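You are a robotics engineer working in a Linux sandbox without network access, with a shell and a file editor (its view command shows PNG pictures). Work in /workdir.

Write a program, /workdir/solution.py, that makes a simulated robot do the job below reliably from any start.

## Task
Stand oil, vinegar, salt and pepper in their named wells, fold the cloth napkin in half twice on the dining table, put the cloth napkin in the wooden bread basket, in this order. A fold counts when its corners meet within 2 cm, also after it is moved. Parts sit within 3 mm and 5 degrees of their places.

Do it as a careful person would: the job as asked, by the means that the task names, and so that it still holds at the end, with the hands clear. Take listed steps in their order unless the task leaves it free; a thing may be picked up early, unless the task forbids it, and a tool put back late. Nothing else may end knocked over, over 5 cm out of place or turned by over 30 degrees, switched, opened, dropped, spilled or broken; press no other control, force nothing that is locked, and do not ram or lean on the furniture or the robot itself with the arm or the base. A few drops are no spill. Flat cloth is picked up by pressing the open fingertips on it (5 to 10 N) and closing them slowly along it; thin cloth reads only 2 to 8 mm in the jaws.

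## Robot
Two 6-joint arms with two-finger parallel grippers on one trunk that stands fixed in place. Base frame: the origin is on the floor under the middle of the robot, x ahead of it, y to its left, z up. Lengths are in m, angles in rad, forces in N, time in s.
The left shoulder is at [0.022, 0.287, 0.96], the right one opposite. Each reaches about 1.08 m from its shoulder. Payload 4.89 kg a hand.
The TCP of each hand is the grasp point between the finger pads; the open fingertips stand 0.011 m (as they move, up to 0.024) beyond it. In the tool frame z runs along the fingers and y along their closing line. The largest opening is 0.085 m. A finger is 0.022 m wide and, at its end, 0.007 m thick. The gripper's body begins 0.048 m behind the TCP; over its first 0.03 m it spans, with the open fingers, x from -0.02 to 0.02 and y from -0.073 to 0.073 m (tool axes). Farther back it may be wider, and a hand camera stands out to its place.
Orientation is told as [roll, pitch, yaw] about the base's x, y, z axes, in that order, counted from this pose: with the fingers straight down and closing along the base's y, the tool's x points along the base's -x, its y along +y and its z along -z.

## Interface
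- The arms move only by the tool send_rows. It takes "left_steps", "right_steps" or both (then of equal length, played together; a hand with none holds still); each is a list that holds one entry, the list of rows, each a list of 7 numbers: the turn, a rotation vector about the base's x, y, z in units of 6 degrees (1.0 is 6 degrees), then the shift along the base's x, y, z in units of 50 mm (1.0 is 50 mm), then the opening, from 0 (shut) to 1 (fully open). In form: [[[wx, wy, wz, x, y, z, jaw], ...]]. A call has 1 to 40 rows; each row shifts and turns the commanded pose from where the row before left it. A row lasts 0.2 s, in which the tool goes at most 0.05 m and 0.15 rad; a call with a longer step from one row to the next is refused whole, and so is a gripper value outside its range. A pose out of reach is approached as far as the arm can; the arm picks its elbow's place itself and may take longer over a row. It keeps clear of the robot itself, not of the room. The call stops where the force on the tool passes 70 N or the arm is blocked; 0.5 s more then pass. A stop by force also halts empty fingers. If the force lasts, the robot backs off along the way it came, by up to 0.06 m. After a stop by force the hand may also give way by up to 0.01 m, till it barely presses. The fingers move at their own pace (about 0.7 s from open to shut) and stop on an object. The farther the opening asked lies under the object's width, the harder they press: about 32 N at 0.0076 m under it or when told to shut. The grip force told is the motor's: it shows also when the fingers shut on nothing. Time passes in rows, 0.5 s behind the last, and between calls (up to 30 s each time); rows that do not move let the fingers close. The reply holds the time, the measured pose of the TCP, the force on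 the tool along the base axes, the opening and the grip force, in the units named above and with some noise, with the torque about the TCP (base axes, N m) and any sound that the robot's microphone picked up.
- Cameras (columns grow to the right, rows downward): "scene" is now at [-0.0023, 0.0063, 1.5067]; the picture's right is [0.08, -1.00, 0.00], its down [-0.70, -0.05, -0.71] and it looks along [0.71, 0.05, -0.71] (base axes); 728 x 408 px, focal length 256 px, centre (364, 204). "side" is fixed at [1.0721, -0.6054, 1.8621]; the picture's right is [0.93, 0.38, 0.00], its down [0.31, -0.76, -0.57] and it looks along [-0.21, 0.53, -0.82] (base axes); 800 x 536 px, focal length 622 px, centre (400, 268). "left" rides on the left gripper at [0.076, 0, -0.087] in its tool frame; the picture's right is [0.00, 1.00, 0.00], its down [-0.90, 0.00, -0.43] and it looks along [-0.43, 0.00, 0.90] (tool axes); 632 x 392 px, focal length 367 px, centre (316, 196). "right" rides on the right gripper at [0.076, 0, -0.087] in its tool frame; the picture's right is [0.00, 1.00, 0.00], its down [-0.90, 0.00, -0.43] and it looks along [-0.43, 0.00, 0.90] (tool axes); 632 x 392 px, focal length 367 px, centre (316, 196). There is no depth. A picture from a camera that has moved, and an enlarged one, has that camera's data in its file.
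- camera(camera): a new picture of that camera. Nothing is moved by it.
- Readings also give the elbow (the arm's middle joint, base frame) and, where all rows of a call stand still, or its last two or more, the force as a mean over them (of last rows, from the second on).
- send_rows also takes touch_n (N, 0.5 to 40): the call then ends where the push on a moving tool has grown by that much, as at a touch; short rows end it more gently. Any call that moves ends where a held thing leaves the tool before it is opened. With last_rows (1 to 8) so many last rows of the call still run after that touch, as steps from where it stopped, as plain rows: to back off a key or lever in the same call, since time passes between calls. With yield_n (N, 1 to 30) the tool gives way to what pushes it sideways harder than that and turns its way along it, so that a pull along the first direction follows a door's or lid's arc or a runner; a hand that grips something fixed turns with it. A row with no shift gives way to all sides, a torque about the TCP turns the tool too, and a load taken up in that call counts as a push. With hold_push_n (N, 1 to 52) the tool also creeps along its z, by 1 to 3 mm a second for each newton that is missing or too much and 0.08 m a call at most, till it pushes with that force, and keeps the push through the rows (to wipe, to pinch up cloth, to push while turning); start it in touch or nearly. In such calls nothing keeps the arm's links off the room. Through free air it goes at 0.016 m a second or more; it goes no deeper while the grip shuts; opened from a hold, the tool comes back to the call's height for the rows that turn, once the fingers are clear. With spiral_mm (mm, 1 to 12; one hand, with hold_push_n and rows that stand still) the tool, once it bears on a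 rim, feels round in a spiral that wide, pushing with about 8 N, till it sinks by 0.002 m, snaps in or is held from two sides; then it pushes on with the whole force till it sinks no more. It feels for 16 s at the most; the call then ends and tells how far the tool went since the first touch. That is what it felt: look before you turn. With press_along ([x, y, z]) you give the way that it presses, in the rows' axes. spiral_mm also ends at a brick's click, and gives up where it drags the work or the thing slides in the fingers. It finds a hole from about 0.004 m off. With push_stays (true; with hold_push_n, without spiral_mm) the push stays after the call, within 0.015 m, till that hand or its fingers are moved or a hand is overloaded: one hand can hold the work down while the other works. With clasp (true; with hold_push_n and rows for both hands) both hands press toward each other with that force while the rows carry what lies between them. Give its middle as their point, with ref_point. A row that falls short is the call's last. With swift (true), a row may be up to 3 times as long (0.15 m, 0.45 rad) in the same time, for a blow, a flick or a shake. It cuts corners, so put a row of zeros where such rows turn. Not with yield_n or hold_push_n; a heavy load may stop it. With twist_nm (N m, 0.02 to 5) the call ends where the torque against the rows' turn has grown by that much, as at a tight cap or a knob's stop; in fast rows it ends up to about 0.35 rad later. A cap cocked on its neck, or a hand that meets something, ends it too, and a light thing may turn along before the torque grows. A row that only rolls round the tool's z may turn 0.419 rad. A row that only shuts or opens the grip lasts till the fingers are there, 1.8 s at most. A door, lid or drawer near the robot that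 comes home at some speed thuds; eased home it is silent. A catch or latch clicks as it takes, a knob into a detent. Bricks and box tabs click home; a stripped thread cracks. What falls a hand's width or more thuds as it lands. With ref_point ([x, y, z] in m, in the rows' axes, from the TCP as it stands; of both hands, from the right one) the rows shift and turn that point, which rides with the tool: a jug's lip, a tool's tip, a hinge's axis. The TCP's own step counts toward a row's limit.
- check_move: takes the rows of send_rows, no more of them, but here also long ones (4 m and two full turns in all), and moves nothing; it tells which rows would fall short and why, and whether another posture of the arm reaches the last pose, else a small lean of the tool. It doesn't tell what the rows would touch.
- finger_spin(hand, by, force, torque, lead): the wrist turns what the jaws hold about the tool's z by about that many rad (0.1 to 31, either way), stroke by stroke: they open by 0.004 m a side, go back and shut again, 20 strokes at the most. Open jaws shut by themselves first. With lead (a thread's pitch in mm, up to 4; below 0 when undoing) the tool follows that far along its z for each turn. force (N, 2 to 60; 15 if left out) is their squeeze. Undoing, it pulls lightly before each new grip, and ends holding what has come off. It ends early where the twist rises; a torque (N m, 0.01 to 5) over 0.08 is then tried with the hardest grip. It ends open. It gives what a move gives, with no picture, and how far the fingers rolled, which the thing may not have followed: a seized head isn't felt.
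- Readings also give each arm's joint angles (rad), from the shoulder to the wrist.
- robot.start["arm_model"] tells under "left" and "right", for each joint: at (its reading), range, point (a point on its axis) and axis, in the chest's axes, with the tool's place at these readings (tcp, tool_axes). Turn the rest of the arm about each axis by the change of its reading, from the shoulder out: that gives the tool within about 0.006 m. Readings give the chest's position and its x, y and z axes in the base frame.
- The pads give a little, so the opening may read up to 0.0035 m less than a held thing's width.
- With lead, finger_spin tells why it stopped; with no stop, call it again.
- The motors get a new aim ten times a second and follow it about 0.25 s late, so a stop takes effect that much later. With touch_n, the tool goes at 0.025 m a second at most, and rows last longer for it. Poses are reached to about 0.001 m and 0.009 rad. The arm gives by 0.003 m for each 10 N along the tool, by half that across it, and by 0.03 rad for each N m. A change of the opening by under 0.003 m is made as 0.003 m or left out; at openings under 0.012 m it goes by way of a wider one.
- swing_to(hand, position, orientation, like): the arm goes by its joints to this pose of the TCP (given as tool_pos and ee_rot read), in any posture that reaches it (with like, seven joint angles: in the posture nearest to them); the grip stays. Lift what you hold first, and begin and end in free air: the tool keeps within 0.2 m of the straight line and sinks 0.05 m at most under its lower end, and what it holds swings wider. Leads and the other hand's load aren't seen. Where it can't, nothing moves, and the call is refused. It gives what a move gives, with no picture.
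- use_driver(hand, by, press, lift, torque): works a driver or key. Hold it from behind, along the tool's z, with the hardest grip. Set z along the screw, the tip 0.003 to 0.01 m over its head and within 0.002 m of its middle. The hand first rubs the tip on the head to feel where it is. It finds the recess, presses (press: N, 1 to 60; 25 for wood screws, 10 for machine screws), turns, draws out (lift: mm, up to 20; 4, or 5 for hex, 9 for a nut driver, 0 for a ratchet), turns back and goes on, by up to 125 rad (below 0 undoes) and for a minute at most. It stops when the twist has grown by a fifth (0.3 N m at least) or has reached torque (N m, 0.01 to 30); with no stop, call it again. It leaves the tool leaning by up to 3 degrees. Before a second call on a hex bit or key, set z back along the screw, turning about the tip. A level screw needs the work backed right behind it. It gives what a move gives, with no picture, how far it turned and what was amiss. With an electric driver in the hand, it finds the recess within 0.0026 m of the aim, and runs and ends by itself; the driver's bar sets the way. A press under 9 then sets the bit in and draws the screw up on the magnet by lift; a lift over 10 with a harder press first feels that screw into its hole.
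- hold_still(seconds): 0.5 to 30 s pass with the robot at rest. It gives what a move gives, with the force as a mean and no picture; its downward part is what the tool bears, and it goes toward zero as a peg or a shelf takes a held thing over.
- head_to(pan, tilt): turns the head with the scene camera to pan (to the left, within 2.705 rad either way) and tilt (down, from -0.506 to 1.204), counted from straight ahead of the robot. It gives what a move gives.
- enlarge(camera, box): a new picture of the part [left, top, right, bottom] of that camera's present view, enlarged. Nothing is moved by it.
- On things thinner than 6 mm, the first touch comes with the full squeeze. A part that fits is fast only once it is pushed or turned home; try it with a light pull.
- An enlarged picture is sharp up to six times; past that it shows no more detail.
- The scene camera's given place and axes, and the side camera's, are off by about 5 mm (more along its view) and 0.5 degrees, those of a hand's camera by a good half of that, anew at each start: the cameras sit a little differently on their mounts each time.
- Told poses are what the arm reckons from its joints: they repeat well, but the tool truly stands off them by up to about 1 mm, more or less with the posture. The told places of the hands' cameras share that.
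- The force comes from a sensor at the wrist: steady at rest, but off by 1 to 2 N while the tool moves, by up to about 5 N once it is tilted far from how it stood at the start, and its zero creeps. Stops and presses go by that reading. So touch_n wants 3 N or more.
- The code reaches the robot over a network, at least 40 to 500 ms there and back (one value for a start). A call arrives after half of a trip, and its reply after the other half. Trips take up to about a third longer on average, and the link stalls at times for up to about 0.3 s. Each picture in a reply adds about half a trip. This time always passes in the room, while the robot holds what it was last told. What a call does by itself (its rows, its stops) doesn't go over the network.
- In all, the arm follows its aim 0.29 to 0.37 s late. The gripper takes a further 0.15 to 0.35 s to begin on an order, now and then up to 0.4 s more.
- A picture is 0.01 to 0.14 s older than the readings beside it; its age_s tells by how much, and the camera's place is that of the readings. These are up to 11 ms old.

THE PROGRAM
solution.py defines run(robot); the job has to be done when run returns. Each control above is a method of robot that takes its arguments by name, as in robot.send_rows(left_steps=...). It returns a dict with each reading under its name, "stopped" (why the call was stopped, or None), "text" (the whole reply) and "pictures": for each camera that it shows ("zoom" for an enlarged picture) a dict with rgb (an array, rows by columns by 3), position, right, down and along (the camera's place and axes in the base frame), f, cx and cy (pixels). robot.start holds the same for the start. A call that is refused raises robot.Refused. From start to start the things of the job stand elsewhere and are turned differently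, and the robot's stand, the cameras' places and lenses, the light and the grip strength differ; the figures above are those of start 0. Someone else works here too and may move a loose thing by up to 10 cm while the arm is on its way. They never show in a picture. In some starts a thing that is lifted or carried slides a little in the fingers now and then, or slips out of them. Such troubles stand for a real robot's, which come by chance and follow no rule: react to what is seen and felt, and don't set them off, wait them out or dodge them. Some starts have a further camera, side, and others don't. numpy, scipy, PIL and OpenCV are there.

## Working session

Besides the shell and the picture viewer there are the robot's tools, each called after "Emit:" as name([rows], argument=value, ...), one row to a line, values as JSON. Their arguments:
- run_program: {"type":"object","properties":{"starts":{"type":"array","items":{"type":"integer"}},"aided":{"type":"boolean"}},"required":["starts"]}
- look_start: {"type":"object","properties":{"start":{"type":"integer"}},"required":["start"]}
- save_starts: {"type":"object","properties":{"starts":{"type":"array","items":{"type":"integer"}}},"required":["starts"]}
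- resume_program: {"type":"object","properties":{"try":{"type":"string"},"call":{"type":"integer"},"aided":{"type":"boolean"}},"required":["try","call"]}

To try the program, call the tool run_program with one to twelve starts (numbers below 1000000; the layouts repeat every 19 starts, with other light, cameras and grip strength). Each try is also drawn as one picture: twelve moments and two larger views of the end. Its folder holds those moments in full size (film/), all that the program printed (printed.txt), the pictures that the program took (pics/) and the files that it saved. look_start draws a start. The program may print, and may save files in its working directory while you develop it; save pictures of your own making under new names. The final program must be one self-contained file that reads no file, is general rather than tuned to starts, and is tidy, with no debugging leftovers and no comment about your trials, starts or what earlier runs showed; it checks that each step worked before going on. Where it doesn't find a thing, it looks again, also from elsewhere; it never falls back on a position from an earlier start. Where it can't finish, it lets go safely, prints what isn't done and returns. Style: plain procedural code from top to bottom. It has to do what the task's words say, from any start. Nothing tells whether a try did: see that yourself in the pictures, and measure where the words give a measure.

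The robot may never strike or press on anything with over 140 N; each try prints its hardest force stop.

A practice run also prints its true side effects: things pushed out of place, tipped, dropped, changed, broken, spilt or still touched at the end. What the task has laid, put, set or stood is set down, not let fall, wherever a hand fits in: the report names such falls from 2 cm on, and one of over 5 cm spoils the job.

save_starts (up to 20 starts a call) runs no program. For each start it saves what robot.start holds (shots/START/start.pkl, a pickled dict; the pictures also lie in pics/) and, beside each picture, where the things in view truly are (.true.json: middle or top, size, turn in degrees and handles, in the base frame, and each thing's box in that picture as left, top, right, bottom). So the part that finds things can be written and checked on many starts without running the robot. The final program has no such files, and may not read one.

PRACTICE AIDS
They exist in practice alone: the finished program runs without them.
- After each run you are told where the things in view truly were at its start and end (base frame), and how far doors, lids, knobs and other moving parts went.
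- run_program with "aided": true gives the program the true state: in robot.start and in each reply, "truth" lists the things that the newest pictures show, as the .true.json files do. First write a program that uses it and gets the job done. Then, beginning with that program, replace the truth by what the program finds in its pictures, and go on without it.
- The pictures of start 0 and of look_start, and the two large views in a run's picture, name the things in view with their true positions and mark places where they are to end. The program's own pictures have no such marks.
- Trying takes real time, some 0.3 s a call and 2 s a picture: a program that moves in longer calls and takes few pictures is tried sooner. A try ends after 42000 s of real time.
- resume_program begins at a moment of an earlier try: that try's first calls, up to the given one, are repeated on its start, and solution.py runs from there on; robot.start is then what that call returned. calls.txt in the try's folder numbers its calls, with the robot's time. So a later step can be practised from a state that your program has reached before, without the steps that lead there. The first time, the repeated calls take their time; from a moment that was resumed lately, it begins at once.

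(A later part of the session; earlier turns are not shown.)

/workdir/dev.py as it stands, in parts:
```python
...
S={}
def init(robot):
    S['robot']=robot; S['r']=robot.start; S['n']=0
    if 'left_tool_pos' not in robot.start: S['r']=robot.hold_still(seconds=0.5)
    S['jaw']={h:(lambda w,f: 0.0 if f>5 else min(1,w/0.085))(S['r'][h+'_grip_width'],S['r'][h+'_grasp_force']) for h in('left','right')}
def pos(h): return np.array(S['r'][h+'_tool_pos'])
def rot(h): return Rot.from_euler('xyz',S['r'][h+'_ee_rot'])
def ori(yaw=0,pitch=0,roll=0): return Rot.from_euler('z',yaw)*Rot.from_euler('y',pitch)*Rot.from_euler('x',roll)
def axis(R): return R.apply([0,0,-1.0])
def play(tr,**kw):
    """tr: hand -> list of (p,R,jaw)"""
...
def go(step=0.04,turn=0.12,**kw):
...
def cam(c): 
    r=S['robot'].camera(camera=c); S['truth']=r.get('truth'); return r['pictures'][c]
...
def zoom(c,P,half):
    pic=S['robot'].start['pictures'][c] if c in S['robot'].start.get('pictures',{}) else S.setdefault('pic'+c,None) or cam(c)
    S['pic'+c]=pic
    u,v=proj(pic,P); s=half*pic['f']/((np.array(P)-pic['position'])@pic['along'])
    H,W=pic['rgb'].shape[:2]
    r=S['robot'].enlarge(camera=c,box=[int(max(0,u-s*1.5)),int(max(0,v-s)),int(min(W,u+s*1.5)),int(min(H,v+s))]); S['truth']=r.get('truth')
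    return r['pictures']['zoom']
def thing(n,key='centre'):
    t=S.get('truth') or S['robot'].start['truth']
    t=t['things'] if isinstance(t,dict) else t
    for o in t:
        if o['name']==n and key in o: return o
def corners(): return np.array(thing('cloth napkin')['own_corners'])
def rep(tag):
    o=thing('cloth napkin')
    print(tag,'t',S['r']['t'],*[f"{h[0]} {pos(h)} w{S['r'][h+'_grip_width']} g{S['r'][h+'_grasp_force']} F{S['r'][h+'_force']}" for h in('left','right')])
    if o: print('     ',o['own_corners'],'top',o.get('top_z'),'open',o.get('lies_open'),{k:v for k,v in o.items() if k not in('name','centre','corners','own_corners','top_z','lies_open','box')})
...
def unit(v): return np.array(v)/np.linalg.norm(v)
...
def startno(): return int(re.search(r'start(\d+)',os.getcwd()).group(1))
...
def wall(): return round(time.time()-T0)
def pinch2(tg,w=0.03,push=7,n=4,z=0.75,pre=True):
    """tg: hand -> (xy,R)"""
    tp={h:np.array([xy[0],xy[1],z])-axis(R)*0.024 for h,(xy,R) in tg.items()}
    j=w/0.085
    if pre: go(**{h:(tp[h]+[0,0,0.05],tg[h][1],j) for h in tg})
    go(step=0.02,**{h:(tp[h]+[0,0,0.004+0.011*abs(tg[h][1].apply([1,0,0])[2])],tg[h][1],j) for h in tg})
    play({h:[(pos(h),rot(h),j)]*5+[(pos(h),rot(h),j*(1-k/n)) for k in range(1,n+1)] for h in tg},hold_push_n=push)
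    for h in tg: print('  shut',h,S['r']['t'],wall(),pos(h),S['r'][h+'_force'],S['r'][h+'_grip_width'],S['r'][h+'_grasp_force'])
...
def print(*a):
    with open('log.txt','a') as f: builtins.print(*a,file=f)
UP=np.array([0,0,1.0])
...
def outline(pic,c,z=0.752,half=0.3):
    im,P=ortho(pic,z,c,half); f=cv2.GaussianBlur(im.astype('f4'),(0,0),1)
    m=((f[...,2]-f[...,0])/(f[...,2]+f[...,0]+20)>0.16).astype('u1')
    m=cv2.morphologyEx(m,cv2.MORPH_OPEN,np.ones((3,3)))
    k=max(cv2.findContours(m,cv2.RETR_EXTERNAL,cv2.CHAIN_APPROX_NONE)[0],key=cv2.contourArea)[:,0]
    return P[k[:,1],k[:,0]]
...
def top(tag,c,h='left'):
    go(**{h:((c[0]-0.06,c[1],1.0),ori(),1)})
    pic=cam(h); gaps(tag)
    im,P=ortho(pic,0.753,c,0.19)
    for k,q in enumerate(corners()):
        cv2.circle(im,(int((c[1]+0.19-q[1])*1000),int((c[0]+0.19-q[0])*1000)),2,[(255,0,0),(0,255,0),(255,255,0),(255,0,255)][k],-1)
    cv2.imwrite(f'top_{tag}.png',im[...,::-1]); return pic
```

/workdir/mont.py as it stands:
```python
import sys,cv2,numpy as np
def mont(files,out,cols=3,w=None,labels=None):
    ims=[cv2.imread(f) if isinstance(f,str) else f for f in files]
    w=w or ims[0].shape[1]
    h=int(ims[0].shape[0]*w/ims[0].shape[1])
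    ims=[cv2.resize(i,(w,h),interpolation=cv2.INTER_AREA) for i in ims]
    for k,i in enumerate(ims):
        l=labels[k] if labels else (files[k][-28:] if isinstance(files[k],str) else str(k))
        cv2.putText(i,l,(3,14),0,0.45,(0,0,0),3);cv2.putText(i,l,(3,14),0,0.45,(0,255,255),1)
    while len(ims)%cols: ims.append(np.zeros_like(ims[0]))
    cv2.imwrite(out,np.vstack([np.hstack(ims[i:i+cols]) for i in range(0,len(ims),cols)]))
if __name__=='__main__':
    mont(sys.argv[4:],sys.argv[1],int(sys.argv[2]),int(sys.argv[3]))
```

View /workdir/my/a.png

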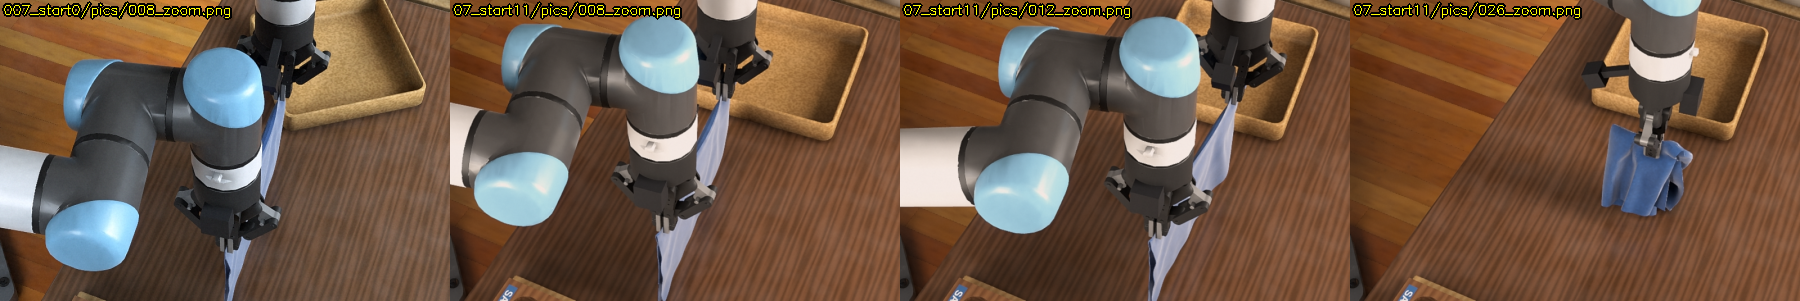

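```bash
cd /workdir; cat dev.py; echo ------; cat solution.py; echo -----; cat res.sh; ls runs | tail -20
```

```text
import numpy as np, cv2, time, pickle
from scipy.spatial.transform import Rotation as Rot, Slerp
np.set_printoptions(precision=4,suppress=True,linewidth=200)
S={}
def init(robot):
    S['robot']=robot; S['r']=robot.start; S['n']=0
    if 'left_tool_pos' not in robot.start: S['r']=robot.hold_still(seconds=0.5)
    S['jaw']={h:(lambda w,f: 0.0 if f>5 else min(1,w/0.085))(S['r'][h+'_grip_width'],S['r'][h+'_grasp_force']) for h in('left','right')}
def pos(h): return np.array(S['r'][h+'_tool_pos'])
def rot(h): return Rot.from_euler('xyz',S['r'][h+'_ee_rot'])
def ori(yaw=0,pitch=0,roll=0): return Rot.from_euler('z',yaw)*Rot.from_euler('y',pitch)*Rot.from_euler('x',roll)
def axis(R): return R.apply([0,0,-1.0])
def play(tr,**kw):
    """tr: hand -> list of (p,R,jaw)"""
    rows={}
    for h,t in tr.items():
        p,R=pos(h),rot(h); rr=[]
        for q,Q,j in t:
            rr.append([float(v) for v in list((Q*R.inv()).as_rotvec()/np.radians(6))+list((np.array(q)-p)/0.05)+[j]]); p,R=np.array(q),Q
        rows[h]=rr; S['jaw'][h]=t[-1][2]
    n=len(rr)
    for i in range(0,n,40):
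        S['r']=S['robot'].send_rows(**{h+'_steps':[rows[h][i:i+40]] for h in rows},**kw)
        if S['r']['stopped']: print('  stopped:',S['r']['stopped']); break
    return S['r']
def go(step=0.04,turn=0.12,**kw):
    tg={h:kw.pop(h) for h in('left','right') if h in kw}
    n=1
    for h,(p,R,j) in tg.items():
        n=max(n,int(np.linalg.norm(np.array(p)-pos(h))/step)+1,int((R*rot(h).inv()).magnitude()/turn)+1)
    tr={}
    for h,(p,R,j) in tg.items():
        j=S['jaw'][h] if j is None else j
        w=(R*rot(h).inv()).as_rotvec()
        tr[h]=[(pos(h)+(np.array(p)-pos(h))*k/n,Rot.from_rotvec(w*k/n)*rot(h),j) for k in range(1,n+1)]
    return play(tr,**kw)
def jaws(hs,j,n=1,**kw):
    return play({h:[(pos(h),rot(h),S['jaw'][h]+(j-S['jaw'][h])*k/n) for k in range(1,n+1)] for h in hs},**kw)
def cam(c): 
    r=S['robot'].camera(camera=c); S['truth']=r.get('truth'); return r['pictures'][c]
def proj(pic,P):
    d=np.array(P)-pic['position']; z=d@pic['along']
    return np.stack([pic['cx']+pic['f']*(d@pic['right'])/z,pic['cy']+pic['f']*(d@pic['down'])/z],-1)
def zoom(c,P,half):
    pic=S['robot'].start['pictures'][c] if c in S['robot'].start.get('pictures',{}) else S.setdefault('pic'+c,None) or cam(c)
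    S['pic'+c]=pic
    u,v=proj(pic,P); s=half*pic['f']/((np.array(P)-pic['position'])@pic['along'])
    H,W=pic['rgb'].shape[:2]
    r=S['robot'].enlarge(camera=c,box=[int(max(0,u-s*1.5)),int(max(0,v-s)),int(min(W,u+s*1.5)),int(min(H,v+s))]); S['truth']=r.get('truth')
    return r['pictures']['zoom']
def thing(n,key='centre'):
    t=S.get('truth') or S['robot'].start['truth']
    t=t['things'] if isinstance(t,dict) else t
    for o in t:
        if o['name']==n and key in o: return o
def corners(): return np.array(thing('cloth napkin')['own_corners'])
def rep(tag):
    o=thing('cloth napkin')
    print(tag,'t',S['r']['t'],*[f"{h[0]} {pos(h)} w{S['r'][h+'_grip_width']} g{S['r'][h+'_grasp_force']} F{S['r'][h+'_force']}" for h in('left','right')])
    if o: print('     ',o['own_corners'],'top',o.get('top_z'),'open',o.get('lies_open'),{k:v for k,v in o.items() if k not in('name','centre','corners','own_corners','top_z','lies_open','box')})
def tipoff(w): return 0.011+0.013*np.sqrt(max(0,1-(w/0.085)**2.5))
def pinch(h,xy,R,w=0.03,push=7,n=8,z=0.75):
    a=axis(R); tip=np.array([xy[0],xy[1],z])
    go(**{h:(tip-a*0.024+[0,0,0.04],R,w/0.085)})
    go(**{h:(tip-a*0.024+[0,0,0.012],R,w/0.085)})
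    go(step=0.003,touch_n=3,**{h:(tip-a*0.024+[0,0,-0.012],R,None)})
    print('  touch',h,pos(h),S['r'][h+'_force'])
    j=w/0.085
    play({h:[(pos(h),rot(h),j)]*3+[(pos(h),rot(h),j*(1-k/n)) for k in range(1,n+1)]+[(pos(h),rot(h),0)]*2},hold_push_n=push)
    print('  shut',h,pos(h),S['r'][h+'_force'],S['r'][h+'_grip_width'],S['r'][h+'_grasp_force'])
def unit(v): return np.array(v)/np.linalg.norm(v)
import os,re
def startno(): return int(re.search(r'start(\d+)',os.getcwd()).group(1))
T0=time.time()
def wall(): return round(time.time()-T0)
def pinch2(tg,w=0.03,push=7,n=4,z=0.75,pre=True):
    """tg: hand -> (xy,R)"""
    tp={h:np.array([xy[0],xy[1],z])-axis(R)*0.024 for h,(xy,R) in tg.items()}
    j=w/0.085
    if pre: go(**{h:(tp[h]+[0,0,0.05],tg[h][1],j) for h in tg})
    go(step=0.02,**{h:(tp[h]+[0,0,0.004+0.011*abs(tg[h][1].apply([1,0,0])[2])],tg[h][1],j) for h in tg})
    play({h:[(pos(h),rot(h),j)]*5+[(pos(h),rot(h),j*(1-k/n)) for k in range(1,n+1)] for h in tg},hold_push_n=push)
    for h in tg: print('  shut',h,S['r']['t'],wall(),pos(h),S['r'][h+'_force'],S['r'][h+'_grip_width'],S['r'][h+'_grasp_force'])
import builtins
def print(*a):
    with open('log.txt','a') as f: builtins.print(*a,file=f)
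UP=np.array([0,0,1.0])
def ortho(pic,z,c,half,res=0.001):
    g=np.arange(-half,half,res); X,Y=np.meshgrid(c[0]-g,c[1]-g,indexing='ij')
    P=np.stack([X,Y,np.full_like(X,z)],-1); uv=(proj(pic,P)-0.5).astype('f4')
    return cv2.remap(np.ascontiguousarray(pic['rgb']),uv[...,0],uv[...,1],cv2.INTER_LINEAR),P
def outline(pic,c,z=0.752,half=0.3):
    im,P=ortho(pic,z,c,half); f=cv2.GaussianBlur(im.astype('f4'),(0,0),1)
    m=((f[...,2]-f[...,0])/(f[...,2]+f[...,0]+20)>0.16).astype('u1')
    m=cv2.morphologyEx(m,cv2.MORPH_OPEN,np.ones((3,3)))
    k=max(cv2.findContours(m,cv2.RETR_EXTERNAL,cv2.CHAIN_APPROX_NONE)[0],key=cv2.contourArea)[:,0]
    return P[k[:,1],k[:,0]]
def gaps(tag):
    c=corners()[:,:2]; d=lambda i,j: np.round((c[i]-c[j])*1000).astype(int)
    print('GAP',tag,'NR-FR',d(0,1),'NL-FL',d(3,2),'FL-FR',d(2,1),'NL-NR',d(3,0),'top',thing('cloth napkin')['top_z'],'max',round(1000*max(np.linalg.norm(a-b) for a in c for b in c)))
def top(tag,c,h='left'):
    go(**{h:((c[0]-0.06,c[1],1.0),ori(),1)})
    pic=cam(h); gaps(tag)
    im,P=ortho(pic,0.753,c,0.19)
    for k,q in enumerate(corners()):
        cv2.circle(im,(int((c[1]+0.19-q[1])*1000),int((c[0]+0.19-q[0])*1000)),2,[(255,0,0),(0,255,0),(255,255,0),(255,0,255)][k],-1)
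    cv2.imwrite(f'top_{tag}.png',im[...,::-1]); return pic
------
import sys; sys.path.insert(0,'/workdir')
from dev import *
# w1 inset1 extra tilt | w2 | carry: regrip w3
PAR={0:(36,25,50,0.0,60,45),7:(36,25,50,0.5,60,45),8:(45,15,80,0.0,45,45),10:(45,15,80,0.5,45,40),
     11:(40,35,30,0.0,75,50),13:(40,35,50,0.5,75,50),14:(40,20,80,0.3,55,36),17:(50,25,50,0.3,55,55)}
def lay(hs,d,end,l,extra,tilt,z=0.75,zt=0.006):
    """end: hand -> place of the fingertips at the end"""
    R={h:rot(h) for h in hs}; ax=np.cross(UP,d); run=l+extra
    def at(h,f):
        Q=Rot.from_rotvec(ax*tilt*max(f,0))*R[h]
        return (np.array([*end[h][:2],z])-d*run*(1-f)+UP*(zt+0.008*np.sin(tilt)+l*(1-f))-axis(Q)*0.0245,Q,0)
    go(step=0.025,**{h:at(h,-0.2) for h in hs})
    play({h:[at(h,-0.2)]+[at(h,f) for f in np.linspace(-0.2,1,16)[1:]] for h in hs})
def release(hs,d):
    play({h:[(pos(h)+d*0.006*k+UP*0.003*k*abs(axis(rot(h))@d)*2,rot(h),0.14*k) for k in range(1,4)] for h in hs})
    go(step=0.03,**{h:(pos(h)+UP*0.09,rot(h),None) for h in hs})
def run(robot):
    init(robot); V=startno(); print(PAR[V]); w1,ins,extra,tilt,w2,w3=[x/1000 if type(x)==int else x for x in PAR[V]]
    c=corners(); NR,FR,FL,NL=c; bk=thing('wooden bread basket','yaw')
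    u=unit(FR+FL-NR-NL); v=np.array([-u[1],u[0],0]); yaw=np.arctan2(u[1],u[0])
    Z=lambda: zoom('side',(0.75,0.12,0.79),0.22)
    R={'right':ori(yaw-np.pi/2),'left':ori(yaw+np.pi/2)}; H=list(R)
    g={'right':(NR+FR)/2+v*ins,'left':(NL+FL)/2-v*ins}
    go(**{h:([g[h][0]-0.03,g[h][1],0.95],R[h],w1/0.085) for h in g})
    pinch2({h:(g[h],R[h]) for h in g},w=w1)
    l=0.15-w1/2
    go(step=0.02,**{h:(pos(h)+UP*(l+0.015),R[h],0) for h in H}); Z(); rep('hang1')
    lay(H,-u,{h:g[h]-u*0.11 for h in H},l,extra,tilt); Z(); rep('end1')
    release(H,-u)
    go(right=((0.6,-0.35,1.05),ori(),1),left=((0.7,0.05,1.0),ori(),1))
    mid=np.array([0.77,0.045,0.75]); pic=top('1',mid); rep('fold1')
    def box(pic):
        P=outline(pic,mid); s=P@u; t=P@v
        sm=(s.max()+s.min())/2; tm=(t.max()+t.min())/2
        a=abs(s-sm)<0.04; b=abs(t-tm)<0.04
        return np.median(s[b&(s<sm)]),np.median(s[b&(s>sm)]),np.median(t[a&(t<tm)]),np.median(t[a&(t>tm)])
    s0,s1,t0,t1=box(pic); print('box',s0,s1,t0,t1)
    c=corners(); tm=c.mean(0)@v; print('tm',tm,(t0+t1)/2)
    G=u*(s0+s1)/2+v*tm; Rl=ori(yaw)
    pinch2({'left':(G,Rl)},w=w2); cam('left'); l=0.15-w2/2
    go(step=0.02,left=(pos('left')+UP*(l+0.015),Rl,0)); Z(); rep('hang2')
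    lay(['left'],v,{'left':G+v*0.06},l,extra,tilt,zt=0.01); Z(); rep('end2')
    release(['left'],v)
    pic=top('2',mid); rep('fold2')
    s0,s1,t0,t1=box(pic); print('box',s0,s1,t0,t1); h3=w3-0.004; l=t1-t0
    pinch2({'left':(u*(s0+s1)/2+v*(t1-w3/2+0.004),Rl)},w=w3); cam('left')
    B=np.array(bk.get('centre',bk.get('top'))); B[2]=0.754; by=(np.radians(bk['yaw'])+np.pi/4)%(np.pi/2)-np.pi/4
    d=np.array([-np.sin(by),np.cos(by),0]); Rb=ori(by); Bg=B
    go(step=0.025,left=(pos('left')+UP*0.165,Rl,0)); Z(); rep('lifted')
    p1=Bg+d*0.045+UP*0.034
    go(step=0.03,left=(Bg-d*0.16+UP*(0.024+0.165),Rb,0))
    play({'left':[(Bg+d*s+UP*(0.024+z),Rb,0) for s,z in [(-0.16,0.14),(-0.15,0.12),(-0.13,0.11),(-0.11,0.1),(-0.09,0.09),(-0.07,0.08),(-0.05,0.07),(-0.03,0.058),(-0.01,0.045),(0.005,0.03),(0.025,0.02)]]+[(p1,Rb,0)]})
    Z(); rep('laid')
    release(['left'],d)
    top('3',B); rep('final'); print('wall',wall())
-----
#!/bin/bash
cd /workdir; for d in $(ls -d runs/$1_* | sort -V); do echo "== ${d#*start} $(head -1 $d/log.txt) $(grep shut $d/log.txt | awk '{printf "%.1f/%d ", 1000*$(NF-1),$NF}') $(grep -E 'stopped' $d/log.txt | cut -c1-80)"; grep GAP $d/log.txt | sed -e 's/GAP 1\(.*\)FL-FR.*top/1\1/' -e 's/max 3..$//' -e 's/GAP//' -e 's/\[ */[/g' -e 's/  */ /g'| tr '\n' '|'; echo; done
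python3 mont.py my/a.png ${2:-9} ${3:-220} $(for d in $(ls -d runs/$1_* | sort -V); do ls $d/top_*.png; done)
006_start0
006_start1
006_start10
006_start11
006_start13
006_start14
006_start17
006_start2
006_start3
006_start7
006_start8
006_start9
007_start0
007_start10
007_start11
007_start13
007_start14
007_start17
007_start7
007_start8
```

View /workdir/start0/pics/000_side.png

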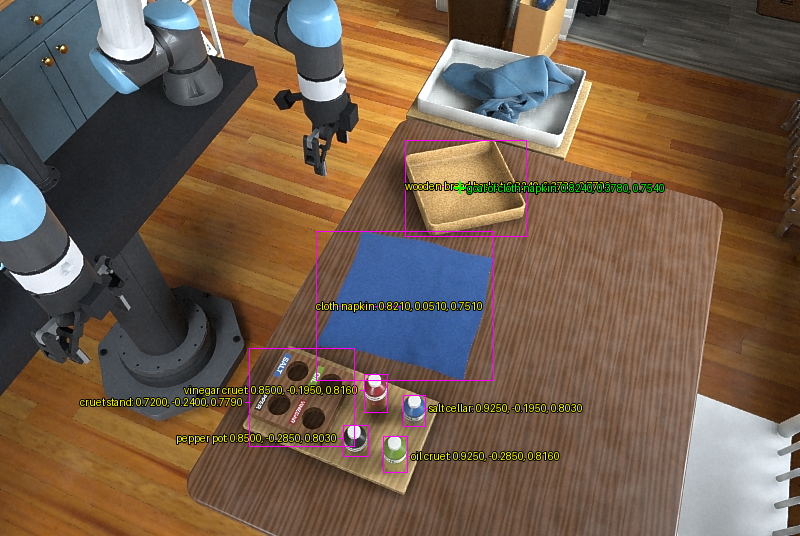

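```bash
cd /workdir; python3 - <<'E'
s=open('dev.py').read()
old=s[s.index('def play('):s.index('def go(')]
new='''def play(tr,**kw):
    """tr: hand -> list of (p,R,jaw); long legs are cut"""
    rows={h:[] for h in tr}; last={h:(pos(h),rot(h)) for h in tr}
    for i in range(len(next(iter(tr.values())))):
        leg={h:(np.array(tr[h][i][0])-last[h][0],(tr[h][i][1]*last[h][1].inv()).as_rotvec()) for h in tr}
        n=max(max(int(np.linalg.norm(d)/0.045),int(np.linalg.norm(w)/0.14))+1 for d,w in leg.values())
        for h,(d,w) in leg.items():
            rows[h]+=[[float(v) for v in list(w/n/np.radians(6))+list(d/n/0.05)+[tr[h][i][2]]]]*n
            last[h]=(np.array(tr[h][i][0]),tr[h][i][1]); S['jaw'][h]=tr[h][i][2]
    for i in range(0,len(rows[h]),40):
        S['r']=S['robot'].send_rows(**{h+'_steps':[rows[h][i:i+40]] for h in rows},**kw)
        if S['r']['stopped']: print('  stopped:',S['r']['stopped']); break
    if not kw:
        for h in tr:
            e=np.linalg.norm(pos(h)-last[h][0])
            if e>0.006: print('  stopped SHORT',h,last[h][0],pos(h))
    return S['r']
'''
s=s.replace(old,new)
s+='''
def guard(f):
    def run(robot):
        try: f(robot)
        except Exception as e:
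            import traceback; print('  stopped EXC',traceback.format_exc())
    return run
'''
open('dev.py','w').write(s)
E
cat > solution.py <<'E'
import sys; sys.path.insert(0,'/workdir')
from dev import *
# w1 inset1 extra tilt | w2 | carry: regrip w3 | dir
PAR={0:(36,25,30,0.0,60,45,1.),7:(36,25,30,0.5,60,45,-1.),8:(45,15,50,0.0,45,45,1.),10:(45,15,30,0.5,45,40,-1.),
     11:(40,35,30,0.0,75,50,-1.),13:(40,35,50,0.4,75,50,1.),14:(40,20,50,0.3,55,36,1.),17:(50,25,30,0.3,55,55,-1.)}
def lay(hs,d,end,l,extra,tilt,z=0.75,zt=0.006,lead=-0.1):
    """end: hand -> place of the fingertips at the end"""
    R={h:rot(h) for h in hs}; ax=np.cross(UP,d); run=l+extra
    def at(h,f):
        Q=Rot.from_rotvec(ax*tilt*max(f,0))*R[h]
        return (np.array([*end[h][:2],z])-d*run*(1-f)+UP*(zt+0.008*np.sin(tilt)+l*(1-f))-axis(Q)*0.0245,Q,0)
    go(step=0.02,**{h:at(h,lead) for h in hs})
    play({h:[at(h,lead)]+[at(h,f) for f in np.linspace(lead,1,16)[1:]] for h in hs})
def release(hs,d):
    play({h:[(pos(h)+d*0.006*k+UP*0.003*k*abs(axis(rot(h))@d)*2,rot(h),0.14*k) for k in range(1,4)] for h in hs})
    go(step=0.03,**{h:(pos(h)+UP*0.09,rot(h),None) for h in hs})
@guard
def run(robot):
    init(robot); V=startno(); print(PAR[V]); w1,ins,extra,tilt,w2,w3,sg=[x/1000 if type(x)==int else x for x in PAR[V]]
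    c=corners(); NR,FR,FL,NL=c; bk=thing('wooden bread basket','yaw')
    u=unit(FR+FL-NR-NL); v=np.array([-u[1],u[0],0]); yaw=np.arctan2(u[1],u[0])
    Z=lambda: zoom('side',(0.78,0.12,0.79),0.22)
    R={'right':ori(yaw-np.pi/2),'left':ori(yaw+np.pi/2)}; H=list(R)
    g={'right':(NR+FR)/2+v*ins,'left':(NL+FL)/2-v*ins}
    go(**{h:([g[h][0]-0.03,g[h][1],0.95],R[h],w1/0.085) for h in g})
    pinch2({h:(g[h],R[h]) for h in g},w=w1)
    l=0.15-w1/2
    go(step=0.02,**{h:(pos(h)+UP*(l+0.015),R[h],0) for h in H}); rep('hang1')
    e1=0.03 if sg>0 else -(l+extra)*1.1+0.03
    lay(H,sg*u,{h:g[h]+u*e1 for h in H},l,extra,tilt); Z(); rep('end1')
    release(H,sg*u)
    go(right=((0.6,-0.35,1.05),ori(),1),left=((0.7,0.05,1.0),ori(),1))
    mid=np.array([0.77,0.045,0.75]); pic=top('1',mid); rep('fold1')
    def box(pic):
        P=outline(pic,mid); s=P@u; t=P@v
        sm=(s.max()+s.min())/2; tm=(t.max()+t.min())/2
        a=abs(s-sm)<0.04; b=abs(t-tm)<0.04
        return np.median(s[b&(s<sm)]),np.median(s[b&(s>sm)]),np.median(t[a&(t<tm)]),np.median(t[a&(t>tm)])
    s0,s1,t0,t1=box(pic); print('box',s0,s1,t0,t1)
    c=corners(); tm=c.mean(0)@v; print('tm',tm,(t0+t1)/2)
    G=u*(s0+s1)/2+v*tm; Rl=ori(yaw)
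    pinch2({'left':(G,Rl)},w=w2); cam('left'); l=0.15-w2/2
    go(step=0.02,left=(pos('left')+UP*(l+0.015),Rl,0)); Z(); rep('hang2')
    lay(['left'],v,{'left':G+v*0.10},l,extra,tilt,zt=0.01); Z(); rep('end2')
    release(['left'],v)
    pic=top('2',mid); rep('fold2')
    s0,s1,t0,t1=box(pic); print('box',s0,s1,t0,t1); h3=w3-0.004; l=t1-t0
    pinch2({'left':(u*(s0+s1)/2+v*(t1-w3/2+0.004),Rl)},w=w3); cam('left')
    B=np.array(bk.get('centre',bk.get('top'))); B[2]=0.754; by=(np.radians(bk['yaw'])+np.pi/4)%(np.pi/2)-np.pi/4
    d=np.array([-np.sin(by),np.cos(by),0]); Rb=ori(by); Bg=B
    go(step=0.025,left=(pos('left')+UP*0.165,Rl,0)); Z(); rep('lifted')
    p1=Bg+d*0.045+UP*0.034
    go(step=0.03,left=(Bg-d*0.16+UP*(0.024+0.165),Rb,0))
    play({'left':[(Bg+d*s+UP*(0.024+z),Rb,0) for s,z in [(-0.16,0.14),(-0.15,0.12),(-0.13,0.11),(-0.11,0.1),(-0.09,0.09),(-0.07,0.08),(-0.05,0.07),(-0.03,0.058),(-0.01,0.045),(0.005,0.03),(0.025,0.02)]]+[(p1,Rb,0)]})
    Z(); rep('laid')
    release(['left'],d)
    top('3',B); rep('final'); print('wall',wall())
E
```

```text
(no output)
```

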